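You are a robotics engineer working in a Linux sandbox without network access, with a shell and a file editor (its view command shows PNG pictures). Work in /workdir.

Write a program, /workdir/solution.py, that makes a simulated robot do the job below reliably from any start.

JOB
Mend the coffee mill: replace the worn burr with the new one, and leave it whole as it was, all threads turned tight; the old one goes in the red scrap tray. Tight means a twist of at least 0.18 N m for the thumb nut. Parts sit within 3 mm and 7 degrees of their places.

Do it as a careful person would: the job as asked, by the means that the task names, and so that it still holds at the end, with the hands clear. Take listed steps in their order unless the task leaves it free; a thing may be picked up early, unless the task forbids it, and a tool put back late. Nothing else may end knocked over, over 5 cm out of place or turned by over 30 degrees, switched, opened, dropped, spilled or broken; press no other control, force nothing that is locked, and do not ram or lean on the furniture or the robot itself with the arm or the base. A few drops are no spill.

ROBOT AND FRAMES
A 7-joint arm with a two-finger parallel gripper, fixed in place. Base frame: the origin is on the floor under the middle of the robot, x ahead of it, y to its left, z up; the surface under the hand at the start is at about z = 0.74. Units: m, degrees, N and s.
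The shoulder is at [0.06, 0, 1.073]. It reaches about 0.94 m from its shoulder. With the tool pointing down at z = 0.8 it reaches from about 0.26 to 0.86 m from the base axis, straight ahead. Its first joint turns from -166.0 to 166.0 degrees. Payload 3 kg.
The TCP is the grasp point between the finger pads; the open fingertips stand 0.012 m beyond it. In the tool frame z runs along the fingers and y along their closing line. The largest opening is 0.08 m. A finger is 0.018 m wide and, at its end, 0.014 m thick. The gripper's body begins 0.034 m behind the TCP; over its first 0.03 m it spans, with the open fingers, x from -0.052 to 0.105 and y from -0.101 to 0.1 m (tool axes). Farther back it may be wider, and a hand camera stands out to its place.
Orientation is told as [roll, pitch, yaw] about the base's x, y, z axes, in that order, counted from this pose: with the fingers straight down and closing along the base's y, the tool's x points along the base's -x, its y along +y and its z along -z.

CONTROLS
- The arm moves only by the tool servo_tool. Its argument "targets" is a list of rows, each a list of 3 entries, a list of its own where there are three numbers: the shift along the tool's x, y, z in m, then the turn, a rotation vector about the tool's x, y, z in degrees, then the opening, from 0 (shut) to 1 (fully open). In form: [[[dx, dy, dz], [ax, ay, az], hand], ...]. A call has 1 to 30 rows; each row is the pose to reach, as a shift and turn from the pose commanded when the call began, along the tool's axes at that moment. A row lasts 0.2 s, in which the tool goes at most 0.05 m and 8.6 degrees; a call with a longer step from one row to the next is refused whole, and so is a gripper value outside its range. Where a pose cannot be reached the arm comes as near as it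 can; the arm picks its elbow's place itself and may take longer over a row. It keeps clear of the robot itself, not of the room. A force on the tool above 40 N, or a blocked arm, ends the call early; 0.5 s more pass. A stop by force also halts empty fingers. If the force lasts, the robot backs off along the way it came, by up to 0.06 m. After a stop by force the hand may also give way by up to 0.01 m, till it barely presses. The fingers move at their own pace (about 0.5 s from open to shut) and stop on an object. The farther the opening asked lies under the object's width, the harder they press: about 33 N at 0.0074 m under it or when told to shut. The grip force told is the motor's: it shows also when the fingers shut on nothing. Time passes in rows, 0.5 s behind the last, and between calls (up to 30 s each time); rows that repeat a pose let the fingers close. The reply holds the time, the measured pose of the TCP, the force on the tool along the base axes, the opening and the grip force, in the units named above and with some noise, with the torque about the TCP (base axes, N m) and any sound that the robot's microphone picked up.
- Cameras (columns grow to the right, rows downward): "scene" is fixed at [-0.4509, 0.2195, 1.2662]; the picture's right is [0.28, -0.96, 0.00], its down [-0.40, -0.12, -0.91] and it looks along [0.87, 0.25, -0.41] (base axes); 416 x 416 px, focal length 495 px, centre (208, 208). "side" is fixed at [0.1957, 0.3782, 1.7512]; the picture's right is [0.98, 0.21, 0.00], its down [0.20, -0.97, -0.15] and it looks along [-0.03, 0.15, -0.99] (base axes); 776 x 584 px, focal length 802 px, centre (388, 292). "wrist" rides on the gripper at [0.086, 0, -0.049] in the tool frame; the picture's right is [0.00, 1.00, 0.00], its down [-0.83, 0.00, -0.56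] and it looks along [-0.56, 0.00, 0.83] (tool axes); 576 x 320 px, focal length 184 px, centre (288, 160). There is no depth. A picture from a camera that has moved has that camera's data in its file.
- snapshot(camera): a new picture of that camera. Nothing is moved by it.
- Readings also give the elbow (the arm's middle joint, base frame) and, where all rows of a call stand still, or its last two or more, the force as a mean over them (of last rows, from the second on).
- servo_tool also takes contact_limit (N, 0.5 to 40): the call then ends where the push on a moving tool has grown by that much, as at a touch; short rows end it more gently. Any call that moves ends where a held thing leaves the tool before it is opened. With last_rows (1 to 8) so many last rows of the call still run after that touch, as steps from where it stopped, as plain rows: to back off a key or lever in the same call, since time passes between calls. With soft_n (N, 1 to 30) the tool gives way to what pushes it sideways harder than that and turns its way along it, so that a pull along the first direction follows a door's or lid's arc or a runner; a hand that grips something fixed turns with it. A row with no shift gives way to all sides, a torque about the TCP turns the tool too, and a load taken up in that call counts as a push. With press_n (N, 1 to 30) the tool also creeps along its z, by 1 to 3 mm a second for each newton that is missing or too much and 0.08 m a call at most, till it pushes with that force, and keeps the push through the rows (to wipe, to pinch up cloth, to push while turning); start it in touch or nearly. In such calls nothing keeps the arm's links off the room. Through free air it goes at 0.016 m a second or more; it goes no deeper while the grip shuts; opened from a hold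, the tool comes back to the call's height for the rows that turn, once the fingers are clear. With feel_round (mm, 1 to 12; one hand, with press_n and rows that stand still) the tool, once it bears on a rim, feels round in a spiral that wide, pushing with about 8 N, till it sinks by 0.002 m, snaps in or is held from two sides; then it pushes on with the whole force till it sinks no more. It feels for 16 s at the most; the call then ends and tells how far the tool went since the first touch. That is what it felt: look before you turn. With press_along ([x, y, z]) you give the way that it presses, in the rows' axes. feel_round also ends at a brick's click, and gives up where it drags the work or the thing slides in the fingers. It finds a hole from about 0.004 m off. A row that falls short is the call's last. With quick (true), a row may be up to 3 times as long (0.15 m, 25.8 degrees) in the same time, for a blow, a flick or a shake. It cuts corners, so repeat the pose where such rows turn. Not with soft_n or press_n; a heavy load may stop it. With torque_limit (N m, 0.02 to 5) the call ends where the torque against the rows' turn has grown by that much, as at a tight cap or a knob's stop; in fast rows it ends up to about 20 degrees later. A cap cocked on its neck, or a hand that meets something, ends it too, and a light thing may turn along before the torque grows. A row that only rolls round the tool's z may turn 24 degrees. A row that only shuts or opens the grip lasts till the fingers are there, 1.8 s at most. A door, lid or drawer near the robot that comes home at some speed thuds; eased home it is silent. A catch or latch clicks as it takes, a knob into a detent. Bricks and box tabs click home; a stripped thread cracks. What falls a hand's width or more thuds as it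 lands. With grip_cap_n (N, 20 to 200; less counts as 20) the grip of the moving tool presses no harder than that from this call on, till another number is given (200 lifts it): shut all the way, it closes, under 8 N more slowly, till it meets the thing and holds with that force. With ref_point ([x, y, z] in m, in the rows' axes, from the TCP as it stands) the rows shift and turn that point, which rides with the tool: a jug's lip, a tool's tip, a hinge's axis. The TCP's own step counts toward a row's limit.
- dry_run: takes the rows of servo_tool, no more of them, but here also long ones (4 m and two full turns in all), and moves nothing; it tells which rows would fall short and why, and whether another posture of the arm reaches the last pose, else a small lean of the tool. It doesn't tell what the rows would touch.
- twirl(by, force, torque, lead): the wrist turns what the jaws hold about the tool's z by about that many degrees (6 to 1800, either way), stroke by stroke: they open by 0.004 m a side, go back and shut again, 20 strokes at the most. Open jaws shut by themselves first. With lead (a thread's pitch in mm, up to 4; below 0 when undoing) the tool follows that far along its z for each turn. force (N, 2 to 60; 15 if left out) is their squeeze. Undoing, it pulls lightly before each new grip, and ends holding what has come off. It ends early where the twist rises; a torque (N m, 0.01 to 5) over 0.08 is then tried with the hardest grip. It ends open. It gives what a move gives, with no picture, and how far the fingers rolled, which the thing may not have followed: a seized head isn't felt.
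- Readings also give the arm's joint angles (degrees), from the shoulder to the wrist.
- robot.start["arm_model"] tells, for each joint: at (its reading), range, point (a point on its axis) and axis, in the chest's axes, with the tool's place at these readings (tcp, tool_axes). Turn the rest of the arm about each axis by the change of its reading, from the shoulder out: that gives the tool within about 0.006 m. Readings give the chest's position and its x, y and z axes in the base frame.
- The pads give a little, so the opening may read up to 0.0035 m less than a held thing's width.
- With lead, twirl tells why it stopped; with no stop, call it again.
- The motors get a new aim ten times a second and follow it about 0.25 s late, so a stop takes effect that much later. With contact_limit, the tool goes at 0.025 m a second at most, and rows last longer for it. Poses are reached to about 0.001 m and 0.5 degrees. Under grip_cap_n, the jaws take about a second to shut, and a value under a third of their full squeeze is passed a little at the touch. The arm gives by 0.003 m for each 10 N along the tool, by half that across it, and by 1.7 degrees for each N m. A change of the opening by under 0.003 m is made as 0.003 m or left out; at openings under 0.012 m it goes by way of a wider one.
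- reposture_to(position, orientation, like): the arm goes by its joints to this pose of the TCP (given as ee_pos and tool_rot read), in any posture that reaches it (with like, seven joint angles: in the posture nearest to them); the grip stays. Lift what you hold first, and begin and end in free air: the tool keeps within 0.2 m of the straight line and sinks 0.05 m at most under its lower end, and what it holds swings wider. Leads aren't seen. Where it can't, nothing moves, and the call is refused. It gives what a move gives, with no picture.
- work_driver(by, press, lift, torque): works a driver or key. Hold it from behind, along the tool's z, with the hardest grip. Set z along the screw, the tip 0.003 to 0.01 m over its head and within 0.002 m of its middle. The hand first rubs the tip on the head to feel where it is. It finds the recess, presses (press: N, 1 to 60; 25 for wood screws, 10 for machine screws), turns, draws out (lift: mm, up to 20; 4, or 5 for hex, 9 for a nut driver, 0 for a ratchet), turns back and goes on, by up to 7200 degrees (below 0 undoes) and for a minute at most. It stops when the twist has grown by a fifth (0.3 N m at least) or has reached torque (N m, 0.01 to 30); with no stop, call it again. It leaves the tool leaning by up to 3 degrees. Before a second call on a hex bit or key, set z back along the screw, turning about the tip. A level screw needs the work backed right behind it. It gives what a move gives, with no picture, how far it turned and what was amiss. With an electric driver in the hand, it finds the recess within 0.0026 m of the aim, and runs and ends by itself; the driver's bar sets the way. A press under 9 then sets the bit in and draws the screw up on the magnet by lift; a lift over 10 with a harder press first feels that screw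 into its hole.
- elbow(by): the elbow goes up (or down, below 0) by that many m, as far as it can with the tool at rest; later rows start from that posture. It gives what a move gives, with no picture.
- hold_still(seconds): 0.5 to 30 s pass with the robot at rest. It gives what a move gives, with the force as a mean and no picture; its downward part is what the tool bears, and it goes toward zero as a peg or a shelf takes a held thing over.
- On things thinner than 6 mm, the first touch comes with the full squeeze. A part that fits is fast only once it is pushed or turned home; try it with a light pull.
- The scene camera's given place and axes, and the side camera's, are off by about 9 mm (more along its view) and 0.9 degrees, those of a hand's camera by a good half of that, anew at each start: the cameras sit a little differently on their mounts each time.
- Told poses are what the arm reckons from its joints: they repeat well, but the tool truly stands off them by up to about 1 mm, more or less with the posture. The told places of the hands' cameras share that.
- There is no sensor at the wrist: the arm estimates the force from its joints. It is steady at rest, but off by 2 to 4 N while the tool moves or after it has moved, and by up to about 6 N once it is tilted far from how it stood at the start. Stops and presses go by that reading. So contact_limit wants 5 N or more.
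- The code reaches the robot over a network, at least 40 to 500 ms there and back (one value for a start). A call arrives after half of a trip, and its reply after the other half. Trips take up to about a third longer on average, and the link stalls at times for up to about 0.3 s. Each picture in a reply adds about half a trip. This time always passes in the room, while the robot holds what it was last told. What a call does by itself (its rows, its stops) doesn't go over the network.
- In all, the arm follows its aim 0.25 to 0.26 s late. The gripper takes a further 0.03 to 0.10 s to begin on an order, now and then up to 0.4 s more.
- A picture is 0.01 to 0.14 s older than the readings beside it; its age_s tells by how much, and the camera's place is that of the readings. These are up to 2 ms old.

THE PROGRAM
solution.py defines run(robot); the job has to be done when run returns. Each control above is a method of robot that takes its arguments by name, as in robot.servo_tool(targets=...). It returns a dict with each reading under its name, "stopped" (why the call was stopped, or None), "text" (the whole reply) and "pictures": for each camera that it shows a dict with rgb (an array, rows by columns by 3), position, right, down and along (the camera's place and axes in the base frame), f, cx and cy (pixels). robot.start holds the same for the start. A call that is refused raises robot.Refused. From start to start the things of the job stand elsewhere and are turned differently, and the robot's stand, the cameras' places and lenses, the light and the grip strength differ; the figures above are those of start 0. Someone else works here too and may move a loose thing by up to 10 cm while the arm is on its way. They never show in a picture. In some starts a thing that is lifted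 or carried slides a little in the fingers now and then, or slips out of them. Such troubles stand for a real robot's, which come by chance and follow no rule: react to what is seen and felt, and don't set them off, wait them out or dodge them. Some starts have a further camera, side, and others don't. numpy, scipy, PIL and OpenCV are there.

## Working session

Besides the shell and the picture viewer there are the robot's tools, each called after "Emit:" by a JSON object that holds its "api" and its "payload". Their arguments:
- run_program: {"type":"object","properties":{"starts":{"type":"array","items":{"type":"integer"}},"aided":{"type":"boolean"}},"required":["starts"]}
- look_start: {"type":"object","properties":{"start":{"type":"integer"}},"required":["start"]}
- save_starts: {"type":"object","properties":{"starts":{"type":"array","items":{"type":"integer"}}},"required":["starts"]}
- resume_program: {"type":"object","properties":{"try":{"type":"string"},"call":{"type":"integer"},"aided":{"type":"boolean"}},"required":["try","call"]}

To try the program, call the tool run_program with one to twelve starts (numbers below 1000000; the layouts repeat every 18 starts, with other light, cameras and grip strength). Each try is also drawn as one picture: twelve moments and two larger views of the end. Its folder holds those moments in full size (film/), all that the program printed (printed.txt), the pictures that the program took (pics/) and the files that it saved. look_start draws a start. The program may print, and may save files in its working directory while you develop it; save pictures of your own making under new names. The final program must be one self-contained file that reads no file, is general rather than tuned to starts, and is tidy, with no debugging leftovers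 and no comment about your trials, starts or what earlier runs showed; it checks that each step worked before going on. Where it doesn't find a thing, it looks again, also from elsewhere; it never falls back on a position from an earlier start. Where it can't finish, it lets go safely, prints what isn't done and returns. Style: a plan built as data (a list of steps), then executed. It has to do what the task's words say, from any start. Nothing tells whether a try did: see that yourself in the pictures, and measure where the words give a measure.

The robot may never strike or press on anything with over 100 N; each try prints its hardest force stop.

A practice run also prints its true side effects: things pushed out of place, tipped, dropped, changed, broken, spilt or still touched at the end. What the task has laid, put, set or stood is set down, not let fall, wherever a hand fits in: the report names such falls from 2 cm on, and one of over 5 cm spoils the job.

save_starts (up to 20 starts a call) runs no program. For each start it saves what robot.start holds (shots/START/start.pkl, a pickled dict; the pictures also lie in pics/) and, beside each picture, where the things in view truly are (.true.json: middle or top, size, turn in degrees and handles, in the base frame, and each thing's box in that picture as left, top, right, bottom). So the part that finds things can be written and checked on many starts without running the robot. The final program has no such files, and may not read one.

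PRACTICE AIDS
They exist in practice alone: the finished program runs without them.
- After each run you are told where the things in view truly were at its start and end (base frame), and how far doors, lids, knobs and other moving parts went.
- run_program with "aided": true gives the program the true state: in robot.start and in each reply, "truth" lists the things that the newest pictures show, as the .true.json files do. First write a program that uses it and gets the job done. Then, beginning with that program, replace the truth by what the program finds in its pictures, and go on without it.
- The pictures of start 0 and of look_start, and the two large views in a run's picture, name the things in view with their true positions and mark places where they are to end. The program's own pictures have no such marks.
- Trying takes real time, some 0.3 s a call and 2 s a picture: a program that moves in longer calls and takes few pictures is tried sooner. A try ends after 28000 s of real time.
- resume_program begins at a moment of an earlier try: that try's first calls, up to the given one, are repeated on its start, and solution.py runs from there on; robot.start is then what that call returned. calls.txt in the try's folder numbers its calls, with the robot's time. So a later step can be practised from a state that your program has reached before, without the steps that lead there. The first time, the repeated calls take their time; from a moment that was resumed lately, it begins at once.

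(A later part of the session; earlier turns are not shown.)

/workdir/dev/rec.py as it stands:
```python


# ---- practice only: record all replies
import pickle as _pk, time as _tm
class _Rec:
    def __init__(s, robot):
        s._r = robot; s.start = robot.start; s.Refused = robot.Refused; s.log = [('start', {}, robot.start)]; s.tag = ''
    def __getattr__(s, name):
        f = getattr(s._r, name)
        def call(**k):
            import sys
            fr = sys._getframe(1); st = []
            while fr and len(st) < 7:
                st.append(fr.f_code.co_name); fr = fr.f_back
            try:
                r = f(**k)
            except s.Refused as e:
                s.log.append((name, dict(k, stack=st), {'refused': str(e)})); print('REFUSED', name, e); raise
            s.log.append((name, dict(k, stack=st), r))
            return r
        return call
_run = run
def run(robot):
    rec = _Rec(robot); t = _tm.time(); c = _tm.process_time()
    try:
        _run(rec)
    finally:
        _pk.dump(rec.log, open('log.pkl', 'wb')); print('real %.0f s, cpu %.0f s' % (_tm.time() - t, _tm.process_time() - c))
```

Emit:
{"api": "run_program", "payload": {"starts": [0,1,2,3,4,5,6,7,8,9,10,12], "aided": true}}

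```text
start 0: the simulator could not run this start; take another

start 1: the program ran to its end; ended at 684 s after 225 calls; force stops 0; side effects: none; picture: runs/017_start1/film.png
truly, at the start (base frame, m): new burr middle [0.348, 0.66, 0.762], turned 91.0 degrees; mill crank middle [0.557, 0.575, 0.882], turned 15.0 degrees; thumb nut middle [0.523, 0.566, 0.89], turned -45.0 degrees; worn burr middle [0.523, 0.566, 0.844], turned -45.0 degrees; scrap top [0.581, 0.413, 0.744], turned 24.0 degrees
truly, at the end (base frame, m): new burr middle [0.348, 0.66, 0.762], turned 91.0 degrees; mill crank middle [0.473, 0.381, 0.748], turned 71.0 degrees; thumb nut middle [0.516, 0.584, 0.841], turned -169.0 degrees; worn burr middle [0.524, 0.565, 0.844], turned -44.0 degrees; scrap top [0.581, 0.413, 0.744], turned 24.0 degrees; tower ring middle [0.191, 0.792, 0.75], turned -45.0 degrees; red scrap tray middle [0.581, 0.413, 0.75], turned 24.0 degrees; tower ring middle [0.315, 0.916, 0.75], turned -45.0 degrees; fermenting jar leaflet middle [0.712, 0.782, 0.873], turned 135.0 degrees
 0.919]
  SLIP crank at 0.046 from mill, z 0.179 clock 370.0 TRUE c[0.516, 0.366, 0.778] t19 y49.0
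DROP crank r 0.046 -> r 0.192 z 0.008 t163
  examine crank [(0.24, 73), (0.24, 70), (0.21, 90)] NO TRUE c[0.473, 0.381, 0.748] t163 y71.0
  lying crank [(0.3, 90), (0.29, 168), (0.27, 168)] (0.5984 0.4584 0.7560 t90 y-165)
  lying crank [(0.31, 0), (0.28, 168), (0.27, 168)] (0.4618 0.3481 0.7408 t0 y49)
  lying crank [(0.38, 73), (0.34, 90), (0.34, 0)] (0.5509 0.6406 0.7508 t73 y26)
  lying crank [(0.42, 90), (0.37, 90), (0.32, 90)] (0.5774 0.8238 0.7520 t90 y46)
  examine crank [(0.49, 91), (0.39, 90), (0.37, 89)] NO TRUE c[0.473, 0.381, 0.748] t163 y71.0
  lying crank [(0.35, 73), (0.32, 0), (0.31, 73)] (0.2739 0.7718 0.7508 t73 y-145)

GROUP FAILED crank harness: too many scans TRUE c[0.473, 0.381, 0.748] t163 y71.0

# scrap worn burr 650.8 Stopped, as harness: too many picks or too late. Not done: stand the worn burr in the scrap tray; burr.

# withdraw 650.8 




























































































































































































































































































































































































































































































































































































































































































































































































































































































































































































































































































































































































































































































































































































































































































































































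real 6544 s, cpu 1852 s

start 2: the program ran to its end; ended at 1008 s after 393 calls; force stops 0; side effects: cm crank on the floor; picture: runs/017_start2/film.png
truly, at the start (base frame, m): new burr middle [0.542, 0.48, 0.762], turned 87.0 degrees; mill crank middle [0.415, 0.504, 0.882], turned 15.0 degrees; thumb nut middle [0.382, 0.495, 0.89], turned -45.0 degrees; worn burr middle [0.382, 0.495, 0.844], turned -45.0 degrees; scrap top [0.444, 0.337, 0.744], turned 11.0 degrees; red scrap tray middle [0.444, 0.337, 0.75], turned 11.0 degrees
truly, at the end (base frame, m): new burr middle [0.319, 0.65, 0.762], turned 60.0 degrees; mill crank middle [0.181, -0.268, 0.011], turned 68.0 degrees; thumb nut middle [0.394, 0.493, 0.836], turned -118.0 degrees; worn burr middle [0.446, 0.338, 0.766], turned -4.0 degrees; scrap top [0.444, 0.337, 0.744], turned 11.0 degrees; fermenting jar leaflet middle [0.57, 0.712, 0.873], turned 135.0 degrees; tower ring middle [0.173, 0.845, 0.75], turned -45.0 degrees; tower ring middle [0.049, 0.721, 0.75], turned -45.0 degrees; red scrap tray middle [0.444, 0.337, 0.75], turned 11.0 degrees
 
  carry stance 0.001 sw0 lean-0 [0.318 0.65  0.783]
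  short 0.2 (goal tilt 0)
  plan_grasp stance 0.000 sw0 lean-0 [0.318 0.65  0.783]
  spot new burr [(0.55, 0), (0.19, 0), (0.18, 0)] (0.3185 0.6499 0.7398 t0 y0) 
  carry stance 0.020 sw0 lean-0 [0.382 0.494 0.865]
  short 70.3 (goal tilt 0)
  felt z0.1511 
  carry stance 0.001 sw0 lean0 [0.318 0.65  0.783]
  hold moved [-4.2 -0.1  0.4] [ 0.  -6.2  0. ]
  short -0.4 (goal tilt 0)
  plan_grasp stance 0.000 sw0 lean-0 [0.318 0.65  0.783]
  spot new burr [(0.54, 0), (0.17, 0), (0.12, 0)] (0.3189 0.6503 0.7398 t0 y0) 
  carry stance 0.020 sw0 lean-0 [0.382 0.494 0.865]
  short 26.6 (goal tilt 0)
  felt z0.1514  it sank and bears again, or is held from 
  carry stance 0.001 sw0 lean-0 [0.318 0.65  0.783]
  short -0.3 (goal tilt 0)

GROUP FAILED new burr the new burr does not go onto the spindle TRUE c[0.319, 0.65, 0.762] t0 y60.0
The mill has its new burr, and the worn one is in the scrap tray.

# withdraw 1004.6 





































































































































































































































































































































































































































































































































































































































































































































































































































































































































































































































































































































































































































































































































































































































































































































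






















real 5457 s, cpu 835 s

start 3: the program ran to its end; ended at 798 s after 280 calls; force stops 0; side effects: cm crank on the floor; picture: runs/017_start3/film.png
truly, at the start (base frame, m): new burr middle [0.554, -0.684, 0.762], turned -97.0 degrees; mill crank middle [0.575, -0.557, 0.882], turned -75.0 degrees; thumb nut middle [0.566, -0.523, 0.89], turned -135.0 degrees; worn burr middle [0.566, -0.523, 0.844], turned -135.0 degrees; scrap top [0.407, -0.519, 0.744], turned -47.0 degrees
truly, at the end (base frame, m): new burr middle [0.59, -0.638, 0.753], turned -105.0 degrees; mill crank middle [0.773, -0.34, 0.011], turned 175.0 degrees; thumb nut middle [0.552, -0.513, 0.836], turned 75.0 degrees; worn burr middle [0.409, -0.516, 0.766], turned -112.0 degrees; scrap top [0.407, -0.519, 0.744], turned -47.0 degrees; red scrap tray middle [0.407, -0.519, 0.75], turned -47.0 degrees; fermenting jar leaflet middle [0.782, -0.711, 0.873], turned 45.0 degrees
lean49 [ 0.682 -0.377  0.779]
  hold moved [ 0.6 -0.   0.9] [-0.   0.1 -0. ]
  short 0.5 (goal tilt 0)
  plan_grasp stance 0.000 sw0 lean-0 [ 0.679 -0.383  0.783]
  spot new burr [(0.54, 0), (0.21, 0), (0.19, 0)] (0.6792 -0.3840 0.7396 t0 y0) 
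  RECOVERED real 4511

# drop new burr 0 699.3   carry stance 0.000 sw0 lean0 [ 0.476 -0.552  0.924]
  SLIP new burr at 0.095 from mill, z 0.185 clock 706.6 TRUE c[0.436, -0.688, 0.756] t105 y112.0
DROP new burr r 0.095 -> r 0.117 z 0.013 t99
  lying new burr [(0.5, 98), (0.25, 98), (0.23, 0)] (0.6126 -0.6339 0.7558 t98 y12)
  examine new burr [(0.59, 98), (0.24, 98), (0.22, 98)] ('(0.6125 -0.6338 0.7558 t98 y12)', array([ 0.5907, -0.6384,  0.7526])) TRUE c[0.59, -0.638, 0.753] t99 y-105.0
  plan_grasp None
  plan_grasp None
  plan_grasp None

GROUP FAILED new burr the hand cannot get at the new burr TRUE c[0.59, -0.638, 0.753] t99 y-105.0
The mill has its new burr, and the worn one is in the scrap tray.

# withdraw 764.9 




























































































































































































































































































































































































































































































































































































































































































































































































































































































































































































































































































































































































































































































































































































































































































































































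real 4978 s, cpu 812 s

start 4: the program ran to its end; ended at 1434 s after 511 calls; force stops 0; side effects: none; picture: runs/017_start4/film.png
truly, at the start (base frame, m): new burr middle [0.215, 0.482, 0.762], turned -161.0 degrees; mill crank middle [0.415, 0.504, 0.882], turned 15.0 degrees; thumb nut middle [0.382, 0.495, 0.89], turned -45.0 degrees; worn burr middle [0.382, 0.495, 0.844], turned -45.0 degrees; scrap top [0.389, 0.358, 0.744], turned 46.0 degrees; red scrap tray middle [0.389, 0.358, 0.75], turned 46.0 degrees
truly, at the end (base frame, m): new burr middle [0.226, 0.624, 0.762], turned -165.0 degrees; mill crank middle [0.308, 0.614, 0.755], turned -105.0 degrees; thumb nut middle [0.378, 0.509, 0.84], turned -163.0 degrees; worn burr middle [0.373, 0.34, 0.766], turned -102.0 degrees; scrap top [0.389, 0.358, 0.744], turned 46.0 degrees; tower ring middle [0.049, 0.721, 0.75], turned -45.0 degrees; tower ring middle [0.173, 0.845, 0.75], turned -45.0 degrees; fermenting jar leaflet middle [0.57, 0.712, 0.873], turned 135.0 degrees; amber coffee chamber middle [-0.004, 0.866, 0.773], turned -45.0 degrees; red scrap tray middle [0.389, 0.358, 0.75], turned 46.0 degrees; small carafe middle [0.07, 0.94, 0.776], turned -45.0 degrees
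0.2  0. ]
  short -0.0 (goal tilt 0)
  plan_grasp stance 0.000 sw0 lean-0 [0.224 0.624 0.783]
  spot new burr [(0.55, 0), (0.22, 0), (0.16, 0)] (0.2244 0.6251 0.7402 t0 y0) 
  carry stance 0.020 sw0 lean-0 [0.381 0.495 0.865]
  hold moved [-0.5 -0.  -0.4] [ 0.  -0.3  0. ]
  short 30.8 (goal tilt 0)
  felt z0.1551  it sank and bears again, or is held from 
  carry stance 0.018 sw0 lean0 [0.224 0.623 0.783]
  short 0.2 (goal tilt 0)
  plan_grasp stance 0.000 sw0 lean-0 [0.224 0.624 0.783]
  spot new burr [(0.54, 0), (0.19, 0), (0.16, 0)] (0.2234 0.6246 0.7402 t0 y0) 
  carry stance 0.020 sw0 lean0 [0.38  0.496 0.865]
  short 30.5 (goal tilt 0)
  felt z0.1549  it sank and bears again, or is held from 
  carry stance 0.018 sw0 lean0 [0.225 0.624 0.783]
  short -0.2 (goal tilt 0)

GROUP FAILED new burr the new burr does not go onto the spindle TRUE c[0.226, 0.624, 0.762] t0 y-165.0
The mill has its new burr, and the worn one is in the scrap tray.

# withdraw 1430.1 
















































































































































































































































































































































































































































































































































































































































































































































































































































































































































































































































































































































































































































































































































































































































































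











































































real 6542 s, cpu 1163 s

start 5: the program ran to its end; ended at 957 s after 306 calls; force stops 0; side effects: none; picture: runs/017_start5/film.png
truly, at the start (base frame, m): new burr middle [0.828, -0.391, 0.762], turned 147.0 degrees; mill crank middle [0.681, -0.451, 0.882], turned -75.0 degrees; thumb nut middle [0.672, -0.417, 0.89], turned -135.0 degrees; worn burr middle [0.672, -0.417, 0.844], turned -135.0 degrees; scrap top [0.512, -0.435, 0.744], turned -50.0 degrees
truly, at the end (base frame, m): new burr middle [0.672, -0.417, 0.844], turned 44.0 degrees; mill crank middle [0.733, -0.251, 0.755], turned 133.0 degrees; thumb nut middle [0.609, -0.417, 0.833], turned 85.0 degrees; worn burr middle [0.513, -0.434, 0.766], turned 158.0 degrees; scrap top [0.512, -0.435, 0.744], turned -50.0 degrees; red scrap tray middle [0.512, -0.435, 0.75], turned -50.0 degrees; fermenting jar leaflet middle [0.888, -0.605, 0.873], turned 45.0 degrees
 -0.273  0.755]
  hold moved [-3.1  0.2  1.9] [ -0.2 -18.8   0.1]
  short -0.1 (goal tilt 0)

# scrap worn burr 835.9   plan_grasp stance 0.020 sw0 lean-0 [ 0.673 -0.417  0.865]
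  on spindle worn burr -1.5 
  carry stance 0.000 sw0 lean-0 [ 0.514 -0.434  0.786]
  hold moved [-0.3  0.3 -0.6] [-0.2  0.1 -0. ]
  spot scrap tray [(0.9, 0), (0.3, 0), (0.29, 0)] (0.5133 -0.4356 0.7401 t0 y129) 
  short -0.7 (goal tilt 0)

# drops 870.8 
# drop new burr 1 870.8 
# drop new burr 0 870.8 
# drop new burr 1 870.8 
# put_on new burr 870.8   plan_grasp stance 0.058 sw30 lean28 [ 0.829 -0.391  0.786]
  spot new burr [(0.66, 0), (0.27, 0), (0.27, 0)] (0.8292 -0.3907 0.7401 t0 y0) 
  carry stance 0.015 sw0 lean28 [ 0.673 -0.417  0.869]
  hold moved [ 0.2 -0.1  0.6] [ 0.  -0.2  0. ]
  short 35.1 (goal tilt 0)
  felt z0.1325  it sank and bears again, or is held from 
  on spindle new burr -3.4 
The mill has its new burr, and the worn one is in the scrap tray.

# withdraw 953.3 




























































































































































































































































































































































































































































































































































































































































































































































































































































































































































































































































































































































































































































































































































































































































































































































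real 5823 s, cpu 1029 s

start 6: the program ran to its end; ended at 1343 s after 456 calls; force stops 0; side effects: none; picture: runs/017_start6/film.png
truly, at the start (base frame, m): new burr middle [0.225, 0.574, 0.762], turned 106.0 degrees; mill crank middle [0.416, 0.575, 0.882], turned 15.0 degrees; thumb nut middle [0.382, 0.566, 0.89], turned -45.0 degrees; worn burr middle [0.382, 0.566, 0.844], turned -45.0 degrees; scrap top [0.401, 0.427, 0.744], turned 54.0 degrees; red scrap tray middle [0.401, 0.427, 0.75], turned 54.0 degrees
truly, at the end (base frame, m): new burr middle [0.342, 0.721, 0.762], turned -135.0 degrees; mill crank middle [0.267, 0.66, 0.755], turned -61.0 degrees; thumb nut middle [0.367, 0.558, 0.836], turned -133.0 degrees; worn burr middle [0.391, 0.406, 0.766], turned -110.0 degrees; scrap top [0.401, 0.427, 0.744], turned 54.0 degrees; fermenting jar leaflet middle [0.624, 0.825, 0.873], turned 139.0 degrees; tower ring middle [0.173, 0.916, 0.75], turned -45.0 degrees; tower ring middle [0.05, 0.792, 0.75], turned -45.0 degrees; red scrap tray middle [0.401, 0.427, 0.75], turned 54.0 degrees
.  -0.1  0. ]
  short 0.1 (goal tilt 0)
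  plan_grasp stance 0.000 sw0 lean-0 [0.344 0.721 0.783]
  spot new burr [(0.67, 0), (0.27, 0), (0.26, 0)] (0.3421 0.7220 0.7401 t0 y0) 
  carry stance 0.020 sw0 lean0 [0.384 0.564 0.865]
  short 21.1 (goal tilt 0)
  felt z0.1462  it sank and bears again, or is held from 
  carry stance 0.037 sw0 lean0 [0.344 0.72  0.783]
  hold moved [1.2 0.4 2. ] [-0.2  0.   0. ]
  short -2.0 (goal tilt 0)
  plan_grasp stance 0.000 sw0 lean-0 [0.344 0.721 0.783]
  spot new burr [(0.63, 0), (0.23, 0), (0.19, 0)] (0.3427 0.7213 0.7401 t0 y0) 
  carry stance 0.020 sw0 lean0 [0.384 0.565 0.865]
  short 21.0 (goal tilt 0)
  felt z0.1462  it sank and bears again, or is held from 
  carry stance 0.037 sw0 lean0 [0.344 0.721 0.783]
  short -0.3 (goal tilt 0)

GROUP FAILED new burr the new burr does not go onto the spindle TRUE c[0.342, 0.721, 0.762] t0 y-135.0
The mill has its new burr, and the worn one is in the scrap tray.

# withdraw 1339.0 
























































































































































































































































































































































































































































































































































































































































































































































































































































































































































































































































































































































































































































































































































































































































































































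



































real 6514 s, cpu 1232 s

start 7: the program ran to its end; ended at 734 s after 278 calls; force stops 0; side effects: none; picture: runs/017_start7/film.png
truly, at the start (base frame, m): new burr middle [0.201, 0.712, 0.762], turned 84.0 degrees; mill crank middle [0.15, 0.562, 0.882], turned -30.0 degrees; thumb nut middle [0.12, 0.58, 0.89], turned -90.0 degrees; worn burr middle [0.12, 0.58, 0.844], turned -90.0 degrees; scrap top [0.063, 0.442, 0.744], turned -36.0 degrees; red scrap tray middle [0.063, 0.442, 0.75], turned -36.0 degrees
truly, at the end (base frame, m): new burr middle [0.12, 0.58, 0.844], turned -43.0 degrees; mill crank middle [0.047, 0.73, 0.755], turned -121.0 degrees; thumb nut middle [0.073, 0.496, 0.751], turned 124.0 degrees; worn burr middle [0.065, 0.441, 0.766], turned -76.0 degrees; scrap top [0.061, 0.439, 0.744], turned -34.0 degrees; red scrap tray middle [0.061, 0.439, 0.75], turned -34.0 degrees; fermenting jar leaflet middle [0.406, 0.6, 0.873], turned 90.0 degrees
rank 0 647.4 
# park crank 647.4   carry stance 0.026 sw0 lean-0 [0.064 0.76  0.754]
  hold moved [-0.2 -0.4 -0.3] [ 0.2 -0.2  0. ]
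  short 0.1 (goal tilt 0)

# scrap worn burr 659.7   plan_grasp stance 0.020 sw0 lean-0 [0.12  0.58  0.865]
  on spindle worn burr -0.4 
  carry stance 0.000 sw0 lean-0 [0.065 0.441 0.787]
  hold moved [ 0.4 -0.3  0.4] [0.1 0.2 0. ]
  spot scrap tray [(0.73, 0), (0.37, 0), (0.26, 0)] (0.0642 0.4391 0.7401 t0 y146) 
  short -0.7 (goal tilt 0)

# drops 688.7 
# drop new burr 1 688.7 
# drop new burr 0 688.7 
# drop new burr 1 688.7 
# put_on new burr 688.7   plan_grasp stance 0.000 sw0 lean-0 [0.201 0.712 0.783]
  spot new burr [(0.78, 0), (0.17, 0), (0.17, 0)] (0.2018 0.7124 0.7401 t0 y0) 
  carry stance 0.020 sw0 lean-0 [0.12  0.58  0.865]
  short 69.9 (goal tilt 0)
  felt z0.1252  it sank and bears again, or is held from 
  on spindle new burr 0.5 
The mill has its new burr, and the worn one is in the scrap tray.

# withdraw 730.6 




























































































































































































































































































































































































































































































































































































































































































































































































































































































































































































































































































































































































































































































































































































































































































































































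real 5346 s, cpu 906 s

start 8: the program ran to its end; ended at 732 s after 274 calls; force stops 0; side effects: cm crank on the floor; picture: runs/017_start8/film.png
truly, at the start (base frame, m): new burr middle [0.369, 0.341, 0.762], turned -178.0 degrees; mill crank middle [0.451, 0.469, 0.882], turned 15.0 degrees; thumb nut middle [0.417, 0.46, 0.89], turned -45.0 degrees; worn burr middle [0.417, 0.46, 0.844], turned -45.0 degrees; scrap top [0.494, 0.303, 0.744], turned 35.0 degrees
truly, at the end (base frame, m): new burr middle [0.611, 0.593, 0.756], turned 144.0 degrees; mill crank middle [0.747, 0.668, 0.015], turned -55.0 degrees; thumb nut middle [0.41, 0.474, 0.839], turned 12.0 degrees; worn burr middle [0.494, 0.307, 0.766], turned -7.0 degrees; scrap top [0.494, 0.303, 0.744], turned 35.0 degrees; fermenting jar leaflet middle [0.605, 0.676, 0.873], turned 135.0 degrees; red scrap tray middle [0.494, 0.303, 0.75], turned 35.0 degrees
nce 0.001 sw0 lean-3 [0.37  0.631 0.783]
  hold moved [4.4 0.1 3.4] [-0.1  2.9  0. ]
  short 1.6 (goal tilt 0)
  plan_grasp stance 0.000 sw0 lean-0 [0.367 0.625 0.783]
  spot new burr [(0.65, 0), (0.26, 0), (0.26, 0)] (0.3673 0.6253 0.7403 t0 y0) 
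  RECOVERED real 3227

# drop new burr 0 626.0   carry stance 0.000 sw0 lean-0 [0.498 0.481 0.931]
  SLIP new burr at 0.082 from mill, z 0.191 clock 629.9 TRUE c[0.61, 0.592, 0.756] t99 y144.0
DROP new burr r 0.081 -> r 0.234 z 0.016 t99
  lying new burr [(0.76, 98), (0.25, 0), (0.24, 98)] (0.5991 0.5798 0.7565 t98 y-135)
  examine new burr [(0.62, 101), (0.61, 100), (0.48, 98)] ('(0.5980 0.5791 0.7600 t101 y-133)', array([0.6135, 0.5948, 0.7559])) TRUE c[0.611, 0.593, 0.756] t99 y144.0
  plan_grasp None
  plan_grasp None
  plan_grasp None

GROUP FAILED new burr the hand cannot get at the new burr TRUE c[0.611, 0.593, 0.756] t99 y144.0
The mill has its new burr, and the worn one is in the scrap tray.

# withdraw 697.8 




























































































































































































































































































































































































































































































































































































































































































































































































































































































































































































































































































































































































































































































































































































































































































































































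real 3782 s, cpu 545 s

start 9: the simulator could not run this start; take another

start 10: the program ran to its end; ended at 1210 s after 402 calls; force stops 0; side effects: none; picture: runs/017_start10/film.png
truly, at the start (base frame, m): new burr middle [0.611, 0.309, 0.762], turned -77.0 degrees; mill crank middle [0.612, 0.4, 0.882], turned -120.0 degrees; thumb nut middle [0.63, 0.43, 0.89], turned -180.0 degrees; worn burr middle [0.63, 0.43, 0.844], turned 180.0 degrees; scrap top [0.48, 0.515, 0.744], turned 91.0 degrees; rubber seal middle [0.595, -0.205, 0.758], turned 180.0 degrees; fermenting jar leaflet middle [0.65, 0.144, 0.873], turned 0.0 degrees; seal rest middle [0.595, -0.205, 0.748], turned -180.0 degrees
truly, at the end (base frame, m): new burr middle [0.766, 0.326, 0.762], turned -6.0 degrees; mill crank middle [0.655, 0.333, 0.753], turned -41.0 degrees; thumb nut middle [0.642, 0.422, 0.84], turned 74.0 degrees; worn burr middle [0.479, 0.514, 0.766], turned 32.0 degrees; scrap top [0.48, 0.515, 0.744], turned 91.0 degrees; fermenting jar leaflet middle [0.65, 0.144, 0.873], turned 0.0 degrees; tower ring middle [1.025, 0.33, 0.75], turned -180.0 degrees; tower ring middle [1.025, 0.505, 0.75], turned -180.0 degrees
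  hold moved [-0.   0.5  0.2] [-0.2 -0.2 -0. ]
  short -0.3 (goal tilt 0)
  plan_grasp stance 0.013 sw0 lean10 [0.765 0.326 0.784]
  spot new burr [(0.72, 0), (0.23, 0), (0.15, 0)] (0.7657 0.3261 0.7398 t0 y0) 
  carry stance 0.019 sw0 lean10 [0.629 0.43  0.866]
  short 30.2 (goal tilt 0)
  felt z0.1554 
  carry stance 0.039 sw0 lean10 [0.765 0.326 0.784]
  hold moved [-0.6  0.3 -0.7] [-0.1 -0.3 -0. ]
  short 0.3 (goal tilt 0)
  plan_grasp stance 0.013 sw0 lean10 [0.765 0.326 0.784]
  spot new burr [(0.73, 0), (0.16, 0), (0.14, 0)] (0.7655 0.3261 0.7398 t0 y0) 
  carry stance 0.019 sw0 lean10 [0.629 0.43  0.866]
  short 30.0 (goal tilt 0)
  felt z0.1564 
  carry stance 0.039 sw0 lean10 [0.765 0.326 0.784]
  hold moved [-0.8  0.2 -0.8] [-0.1 -0.5 -0. ]
  short 0.2 (goal tilt 0)

GROUP FAILED new burr the new burr does not go onto the spindle TRUE c[0.766, 0.326, 0.762] t0 y-6.0
The mill has its new burr, and the worn one is in the scrap tray.

# withdraw 1206.1 
















































































































































































































































































































































































































































































































































































































































































































































































































































































































































































































































































































































































































































































































































































































































































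











































































real 6246 s, cpu 1029 s

start 12: the program ran to its end; ended at 1016 s after 373 calls; force stops 0; side effects: none; picture: runs/017_start12/film.png
truly, at the start (base frame, m): new burr middle [0.758, -0.088, 0.762], turned -154.0 degrees; mill crank middle [0.7, 0.012, 0.882], turned -30.0 degrees; thumb nut middle [0.67, 0.03, 0.89], turned -90.0 degrees; worn burr middle [0.67, 0.03, 0.844], turned -90.0 degrees; scrap top [0.656, -0.134, 0.744], turned -2.0 degrees; red scrap tray middle [0.656, -0.134, 0.75], turned -2.0 degrees
truly, at the end (base frame, m): new burr middle [0.67, 0.03, 0.844], turned -166.0 degrees; mill crank middle [0.665, -0.01, 0.837], turned -56.0 degrees; thumb nut middle [0.675, 0.187, 0.747], turned 44.0 degrees; worn burr middle [0.656, -0.132, 0.766], turned -34.0 degrees; scrap top [0.656, -0.134, 0.744], turned -2.0 degrees; red scrap tray middle [0.656, -0.134, 0.75], turned -2.0 degrees; fermenting jar leaflet middle [0.956, 0.05, 0.873], turned 90.0 degrees
5 0.0975 0.7401 t0 y-145)
  lying crank [(0.35, 73), (0.34, 73), (0.34, 73)] (0.6257 0.3485 0.7501 t73 y167)

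GROUP FAILED crank harness: too many scans TRUE c[0.666, -0.01, 0.836] t177 y-60.0

# scrap worn burr 909.1   plan_grasp stance 0.020 sw0 lean-0 [0.669 0.029 0.865]
  on spindle worn burr 2.0 
  carry stance 0.000 sw0 lean-0 [ 0.655 -0.132  0.787]
  hold moved [0.5 0.3 1.3] [-0.3 -0.3 -0. ]
  spot scrap tray [(0.81, 0), (0.27, 0), (0.23, 0)] (0.6572 -0.1373 0.7401 t0 y-2) 
  short 0.8 (goal tilt 0)

# drops 966.8 
# drop new burr 1 966.8 
# drop new burr 0 966.8 
# drop new burr 1 966.8 
# put_on new burr 966.8   plan_grasp stance 0.008 sw0 lean-10 [ 0.758 -0.088  0.784]
  spot new burr [(0.62, 0), (0.3, 0), (0.27, 0)] (0.7572 -0.0874 0.7401 t0 y0) 
  carry stance 0.019 sw0 lean-10 [0.669 0.029 0.866]
  short 21.0 (goal tilt 0)
  felt z0.1259 
  on spindle new burr 1.7 
The mill has its new burr, and the worn one is in the scrap tray.

# withdraw 1012.7 




























































































































































































































































































































































































































































































































































































































































































































































































































































































































































































































































































































































































































































































































































































































































































































































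real 5312 s, cpu 815 s
```

```bash
cd /workdir/runs; for d in 017_*; do echo "== $d"; grep -h "^DROP\|RECOVERED\|GROUP\|slipped\|examine" $d/printed.txt | sed 's/(.(.*array(/(/; s/TRUE c/T/' | cut -c1-150; done
```

```text
== 017_start0
DROP thumb nut r 0.019 -> r 0.022 z 0.101 t37
  examine thumb nut [(0.43, 146), (0.17, 90), (0.02, 0)] NO T[0.191, 0.618, 0.841] t37 y-139.0
GROUP FAILED thumb nut harness: too many scans T[0.191, 0.618, 0.841] t37 y-139.0
DROP crank r 0.034 -> r 0.032 z 0.114 t57
  examine crank [(0.59, 58), (0.27, 90), (0.25, 73)] ([0.181 , 0.5938, 0.8544])) T[0.182, 0.594, 0.854] t57 y-25.0
== 017_start1
DROP thumb nut r 0.024 -> r 0.019 z 0.101 t104
  examine thumb nut [(0.12, 90), (0.1, 105)] NO T[0.516, 0.584, 0.841] t104 y-169.0
GROUP FAILED thumb nut harness: too many scans T[0.516, 0.584, 0.841] t104 y-169.0
DROP crank r 0.046 -> r 0.192 z 0.008 t163
  examine crank [(0.24, 73), (0.24, 70), (0.21, 90)] NO T[0.473, 0.381, 0.748] t163 y71.0
  examine crank [(0.49, 91), (0.39, 90), (0.37, 89)] NO T[0.473, 0.381, 0.748] t163 y71.0
GROUP FAILED crank harness: too many scans T[0.473, 0.381, 0.748] t163 y71.0
== 017_start10
DROP thumb nut r 0.035 -> r 0.021 z 0.101 t104
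  examine thumb nut [(0.17, 170), (0.11, 167), (0.08, 0)] NO T[0.647, 0.419, 0.841] t104 y67.0
GROUP FAILED thumb nut harness: too many scans T[0.647, 0.419, 0.841] t104 y67.0
DROP crank r 0.029 -> r 0.014 z 0.110 t89
  examine crank [(0.71, 90), (0.43, 48), (0.19, 90)] ([0.6422, 0.4282, 0.8502])) T[0.643, 0.428, 0.85] t89 y-10.0
  examine crank [(0.23, 0), (0.11, 90), (0.1, 168)] NO T[0.436, 0.353, 0.755] t0 y144.0
  examine crank [(0.64, 0), (0.22, 73), (0.22, 73)] ([0.4342, 0.3531, 0.7553])) T[0.436, 0.353, 0.755] t0 y144.0
  RECOVERED real 4045
DROP crank r 0.104 -> r 0.101 z 0.013 t72
  examine crank [(0.52, 73), (0.5, 73), (0.5, 73)] ([0.6553, 0.3334, 0.7529])) T[0.655, 0.333, 0.753] t72 y-41.0
GROUP FAILED crank the hand cannot get at the crank T[0.655, 0.333, 0.753] t72 y-41.0
  examine new burr [(0.52, 0), (0.29, 98), (0.28, 98)] ([0.61  , 0.3094, 0.7623])) T[0.611, 0.309, 0.762] t0 y-77.0
GROUP FAILED new burr the new burr does not go onto the spindle T[0.766, 0.326, 0.762] t0 y-6.0
== 017_start12
DROP thumb nut r 0.028 -> r 0.021 z 0.102 t87
  examine thumb nut [(0.52, 86), (0.01, 180)] ([0.6476, 0.025 , 0.8417])) T[0.649, 0.025, 0.842] t87 y114.0
  examine thumb nut [(0.77, 0), (0.62, 180), (0.42, 90)] ([0.6785, 0.209 , 0.7476])) T[0.679, 0.209, 0.747] t0 y76.0
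  RECOVERED real 835
DROP thumb nut r 0.078 -> r 0.141 z 0.007 t180
  examine thumb nut [(0.73, 0), (0.67, 180), (0.39, 90)] ([0.5304, 0.0534, 0.7476])) T[0.531, 0.054, 0.747] t180 y-166.0
  examine thumb nut [(0.74, 0), (0.67, 180), (0.42, 90)] ([0.6784, 0.1896, 0.7476])) T[0.679, 0.19, 0.747] t180 y-105.0
  examine thumb nut [(0.68, 0), (0.62, 180), (0.33, 0)] ([0.6707, 0.1978, 0.7476])) T[0.671, 0.198, 0.747] t180 y-18.0
  examine thumb nut [(0.68, 180), (0.64, 0), (0.36, 90)] ([0.6756, 0.1858, 0.7476])) T[0.675, 0.187, 0.747] t180 y44.0
GROUP FAILED thumb nut harness: too many picks or too late T[0.675, 0.187, 0.747] t180 y44.0
DROP crank r 0.026 -> r 0.039 z 0.096 t177
  examine crank [(0.18, 90), (0.17, 3), (0.16, 153)] NO T[0.666, -0.01, 0.836] t177 y-60.0
GROUP FAILED crank harness: too many scans T[0.666, -0.01, 0.836] t177 y-60.0
== 017_start2
DROP thumb nut r 0.026 -> r 0.024 z 0.098 t25
  examine thumb nut [(0.12, 0), (0.08, 180), (0.08, 76)] NO T[0.406, 0.49, 0.838] t25 y-15.0
GROUP FAILED thumb nut harness: too many scans T[0.406, 0.49, 0.838] t25 y-15.0
DROP crank r 0.044 -> r 0.788 z -0.729 t90
GROUP FAILED crank harness: floor T[0.181, -0.268, 0.011] t90 y68.0
DROP new burr r 0.033 -> r 0.018 z 0.115 t9
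  examine new burr [(0.49, 16), (0.31, 149), (0.24, 90)] ([0.3695, 0.5091, 0.855 ])) T[0.37, 0.508, 0.855] t9 y-35.0
  RECOVERED real 2984
DROP new burr r 0.051 -> r 0.051 z 0.130 t0
  examine new burr [(0.63, 1), (0.34, 136), (0.23, 0)] ([0.359 , 0.447 , 0.8703])) T[0.359, 0.449, 0.87] t0 y61.0
  RECOVERED real 3802
DROP new burr r 0.040 -> r 0.022 z 0.119 t33
  examine new burr [(0.62, 38), (0.36, 23), (0.22, 0)] ([0.3947, 0.4728, 0.8605])) T[0.394, 0.475, 0.859] t33 y172.0
  RECOVERED real 4776
GROUP FAILED new burr the new burr does not go onto the spindle T[0.319, 0.65, 0.762] t0 y60.0
== 017_start3
DROP thumb nut r 0.047 -> r 0.025 z 0.099 t157
  examine thumb nut [(0.51, 157), (0.0, 0), (0.0, 90)] ([ 0.5464, -0.5076,  0.8369])) T[0.547, -0.508, 0.839] t157 y68.0
GROUP FAILED thumb nut the hand cannot get at the thumb nut T[0.547, -0.508, 0.839] t157 y68.0
DROP crank r 0.023 -> r 0.276 z -0.729 t90
GROUP FAILED crank harness: floor T[0.773, -0.34, 0.011] t90 y175.0
DROP new burr r 0.040 -> r 0.032 z 0.127 t18
  examine new burr [(0.67, 20), (0.32, 98), (0.25, 85)] ([ 0.5352, -0.5173,  0.8665])) T[0.535, -0.517, 0.867] t18 y133.0
The new burr slipped out of the fingers.
  examine new burr [(0.53, 104), (0.53, 103), (0.47, 98)] ([ 0.7701, -0.5012,  0.7535])) T[0.769, -0.5, 0.753] t99 y12.0
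  examine new burr [(0.61, 0), (0.2, 98), (0.16, 98)] ([ 0.6818, -0.3789,  0.7621])) T[0.681, -0.379, 0.762] t0 y-136.0
DROP new burr r 0.045 -> r 0.024 z 0.119 t38
  examine new burr [(0.58, 41), (0.34, 88), (0.21, 89)] ([ 0.5809, -0.5024,  0.8585])) T[0.58, -0.503, 0.859] t38 y160.0
  RECOVERED real 4511
DROP new burr r 0.095 -> r 0.117 z 0.013 t99
  examine new burr [(0.59, 98), (0.24, 98), (0.22, 98)] ([ 0.5907, -0.6384,  0.7526])) T[0.59, -0.638, 0.753] t99 y-105.0
GROUP FAILED new burr the hand cannot get at the new burr T[0.59, -0.638, 0.753] t99 y-105.0
== 017_start4
DROP thumb nut r 0.043 -> r 0.021 z 0.102 t108
  examine thumb nut [(0.08, 70), (0.0, 180)] NO T[0.377, 0.516, 0.842] t108 y-152.0
GROUP FAILED thumb nut harness: too many scans T[0.377, 0.516, 0.842] t108 y-152.0
DROP crank r 0.023 -> r 0.100 z 0.011 t90
  examine crank [(0.23, 90), (0.23, 90), (0.22, 72)] NO T[0.281, 0.509, 0.751] t90 y-90.0
  examine crank [(0.65, 90), (0.49, 73), (0.35, 0)] ([0.2802, 0.5094, 0.7514])) T[0.281, 0.509, 0.751] t90 y-90.0
  examine crank [(0.69, 73), (0.39, 90), (0.29, 73)] ([0.3031, 0.6129, 0.7533])) T[0.304, 0.613, 0.753] t72 y-120.0
  examine crank [(0.72, 0), (0.3, 73), (0.3, 0)] ([0.2982, 0.6173, 0.7557])) T[0.3, 0.617, 0.755] t0 y-117.0
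  RECOVERED real 4034
DROP crank r 0.093 -> r 0.073 z 0.016 t72
  examine crank [(0.55, 73), (0.51, 84), (0.5, 90)] ([0.4459, 0.468 , 0.7533])) T[0.448, 0.467, 0.756] t72 y34.0
  examine crank [(0.6, 90), (0.47, 73), (0.32, 73)] ([0.2999, 0.6141, 0.7514])) T[0.302, 0.614, 0.751] t90 y-142.0
  examine crank [(0.68, 90), (0.48, 73), (0.32, 73)] ([0.3007, 0.6139, 0.7514])) T[0.302, 0.614, 0.751] t90 y-142.0
  examine crank [(0.7, 73), (0.49, 90), (0.36, 73)] ([0.2805, 0.6553, 0.7533])) T[0.282, 0.655, 0.753] t72 y59.0
  examine crank [(0.71, 0), (0.29, 0), (0.27, 90)] ([0.2982, 0.617 , 0.7557])) T[0.3, 0.617, 0.755] t0 y-117.0
  RECOVERED real 5931
GROUP FAILED new burr the new burr does not go onto the spindle T[0.226, 0.624, 0.762] t0 y-165.0
== 017_start5
DROP thumb nut r 0.051 -> r 0.064 z 0.093 t90
  examine thumb nut [(0.07, 0), (0.03, 0), (0.01, 90)] NO T[0.609, -0.417, 0.833] t90 y85.0
GROUP FAILED thumb nut harness: too many scans T[0.609, -0.417, 0.833] t90 y85.0
DROP crank r 0.032 -> r 0.131 z 0.011 t90
  examine crank [(0.12, 1), (0.11, 2), (0.07, 2)] NO T[0.625, -0.295, 0.751] t90 y-137.0
  examine crank [(0.69, 90), (0.53, 73), (0.36, 73)] ([ 0.6251, -0.2944,  0.7513])) T[0.625, -0.295, 0.751] t90 y-137.0
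  examine crank [(0.74, 0), (0.37, 73), (0.32, 90)] ([ 0.7922, -0.2779,  0.7556])) T[0.791, -0.278, 0.755] t0 y-16.0
  RECOVERED real 4063
DROP crank r 0.088 -> r 0.109 z 0.015 t0
  examine crank [(0.68, 0), (0.49, 90), (0.38, 90)] ([ 0.6951, -0.3097,  0.7556])) T[0.694, -0.31, 0.755] t0 y123.0
  RECOVERED real 5534
== 017_start6
DROP thumb nut r 0.047 -> r 0.025 z 0.105 t151
  examine thumb nut [(0.43, 157), (0.1, 90), (0.09, 83)] NO T[0.361, 0.555, 0.845] t151 y-136.0
GROUP FAILED thumb nut harness: too many scans T[0.361, 0.555, 0.845] t151 y-136.0
DROP crank r 0.028 -> r 0.178 z 0.012 t90
  examine crank [(0.33, 8), (0.16, 73), (0.1, 0)] NO T[0.467, 0.722, 0.752] t90 y-175.0
  examine crank [(0.63, 90), (0.55, 73), (0.4, 0)] ([0.4675, 0.7212, 0.7513])) T[0.467, 0.722, 0.752] t90 y-175.0
  examine crank [(0.71, 73), (0.48, 90), (0.44, 90)] ([0.2514, 0.7242, 0.7532])) T[0.249, 0.724, 0.753] t72 y105.0
  examine crank [(0.78, 0), (0.34, 90), (0.33, 73)] ([0.264 , 0.7223, 0.7556])) T[0.262, 0.722, 0.755] t0 y67.0
  RECOVERED real 4607
DROP crank r 0.059 -> r 0.040 z 0.123 t0
  examine crank [(0.71, 2), (0.26, 90), (0.26, 73)] ([0.422 , 0.5505, 0.864 ])) T[0.421, 0.551, 0.863] t0 y81.0
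  RECOVERED real 5327
The crank slipped out of the fingers.
  examine crank [(0.61, 27), (0.61, 27), (0.26, 3)] ([0.3946, 0.5468, 0.857 ])) T[0.393, 0.548, 0.857] t29 y85.0
  examine crank [(0.64, 0), (0.3, 0), (0.27, 73)] ([0.2666, 0.6562, 0.7556])) T[0.264, 0.657, 0.755] t0 y-66.0
GROUP FAILED new burr the new burr does not go onto the spindle T[0.342, 0.721, 0.762] t0 y-135.0
== 017_start7
DROP thumb nut r 0.034 -> r 0.024 z 0.098 t23
  examine thumb nut [(0.48, 30), (0.19, 49), (0.07, 82)] ([0.1276, 0.6042, 0.8386])) T[0.128, 0.603, 0.838] t23 y69.0
  examine thumb nut [(0.78, 0), (0.56, 180), (0.39, 90)] ([0.0617, 0.7588, 0.7476])) T[0.062, 0.759, 0.747] t0 y-168.0
  RECOVERED real 1195
DROP thumb nut r 0.057 -> r 0.096 z 0.011 t45
  examine thumb nut [(0.78, 45), (0.58, 131), (0.34, 180)] ([0.0735, 0.4952, 0.7498])) T[0.073, 0.496, 0.751] t45 y124.0
GROUP FAILED thumb nut the hand cannot get at the thumb nut T[0.073, 0.496, 0.751] t45 y124.0
DROP crank r 0.038 -> r 0.136 z 0.011 t90
  examine crank [(0.3, 90), (0.24, 73), (0.2, 90)] NO T[0.256, 0.58, 0.751] t90 y-140.0
  examine crank [(0.59, 90), (0.56, 90), (0.56, 90)] ([0.2559, 0.5797, 0.7513])) T[0.256, 0.58, 0.751] t90 y-140.0
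  examine crank [(0.63, 0), (0.29, 0), (0.28, 73)] ([0.0571, 0.7247, 0.7556])) T[0.057, 0.725, 0.755] t0 y-94.0
  RECOVERED real 5175
== 017_start8
DROP thumb nut r 0.034 -> r 0.022 z 0.102 t103
  examine thumb nut [(0.17, 0), (0.12, 180), (0.02, 0)] NO T[0.397, 0.463, 0.842] t103 y-121.0
GROUP FAILED thumb nut harness: too many scans T[0.397, 0.463, 0.842] t103 y-121.0
DROP crank r 0.043 -> r 0.389 z -0.725 t0
GROUP FAILED crank harness: floor T[0.747, 0.668, 0.015] t0 y-55.0
  examine worn burr [(0.55, 0), (0.24, 0), (0.22, 98)] ([0.4187, 0.4602, 0.8429])) T[0.417, 0.459, 0.844] t0 y-44.0
DROP new burr r 0.033 -> r 0.016 z 0.115 t27
  examine new burr [(0.67, 27), (0.26, 121), (0.25, 0)] ([0.4105, 0.4474, 0.8561])) T[0.41, 0.447, 0.855] t27 y175.0
  RECOVERED real 3227
DROP new burr r 0.081 -> r 0.234 z 0.016 t99
  examine new burr [(0.62, 101), (0.61, 100), (0.48, 98)] ([0.6135, 0.5948, 0.7559])) T[0.611, 0.593, 0.756] t99 y144.0
GROUP FAILED new burr the hand cannot get at the new burr T[0.611, 0.593, 0.756] t99 y144.0
== 017_start9
# take thumb nut 44.1 -0.1 0.5 1.2 1.9 2.6 3.2 3.9 4.6 5.5 6.1 6.7 The thumb nut slipped out of the fingers.
  examine thumb nut [(0.65, 0), (0.19, 90), (0.11, 90)] ([0.4531, 0.4941, 0.8976])) T[0.453, 0.495, 0.898] t0 y3.0
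DROP thumb nut r 0.028 -> r 0.025 z 0.098 t23
  examine thumb nut [(0.29, 131), (0.21, 120), (0.17, 53)] NO T[0.458, 0.519, 0.838] t23 y150.0
GROUP FAILED thumb nut harness: too many scans T[0.458, 0.519, 0.838] t23 y150.0
The crank slipped out of the fingers.
  examine crank [(0.6, 98), (0.17, 0), (0.16, 1)] ([0.4649, 0.4924, 0.8503])) T[0.465, 0.494, 0.85] t99 y176.0
```

```bash
cd /workdir; ls; wc -l src/*.py; ls runs | tail -40; cat dev/mk.sh
```

```text
dev
pics
runs
shots
solution.py
src
start0
  110 src/a_head.py
  181 src/b_arm.py
  135 src/c_shapes.py
   87 src/c_things.py
  286 src/d_vision.py
  144 src/e_bench.py
  197 src/f_sight.py
  433 src/g_job.py
 1573 total
014_start38
014_start39
014_start40
014_start41
015_start36
015_start42
015_start43
015_start44
015_start45
015_start46
015_start47
015_start48
015_start49
015_start50
015_start51
015_start52
016_start42
016_start49
016_start53
016_start54
016_start55
016_start56
016_start57
016_start58
016_start59
016_start60
016_start61
016_start62
017_start0
017_start1
017_start10
017_start12
017_start2
017_start3
017_start4
017_start5
017_start6
017_start7
017_start8
017_start9
#!/bin/sh
cd /workdir; cat src/*.py dev/trace.py "$@" dev/rec.py > solution.py; python -c "import ast;ast.parse(open('solution.py').read())"
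```

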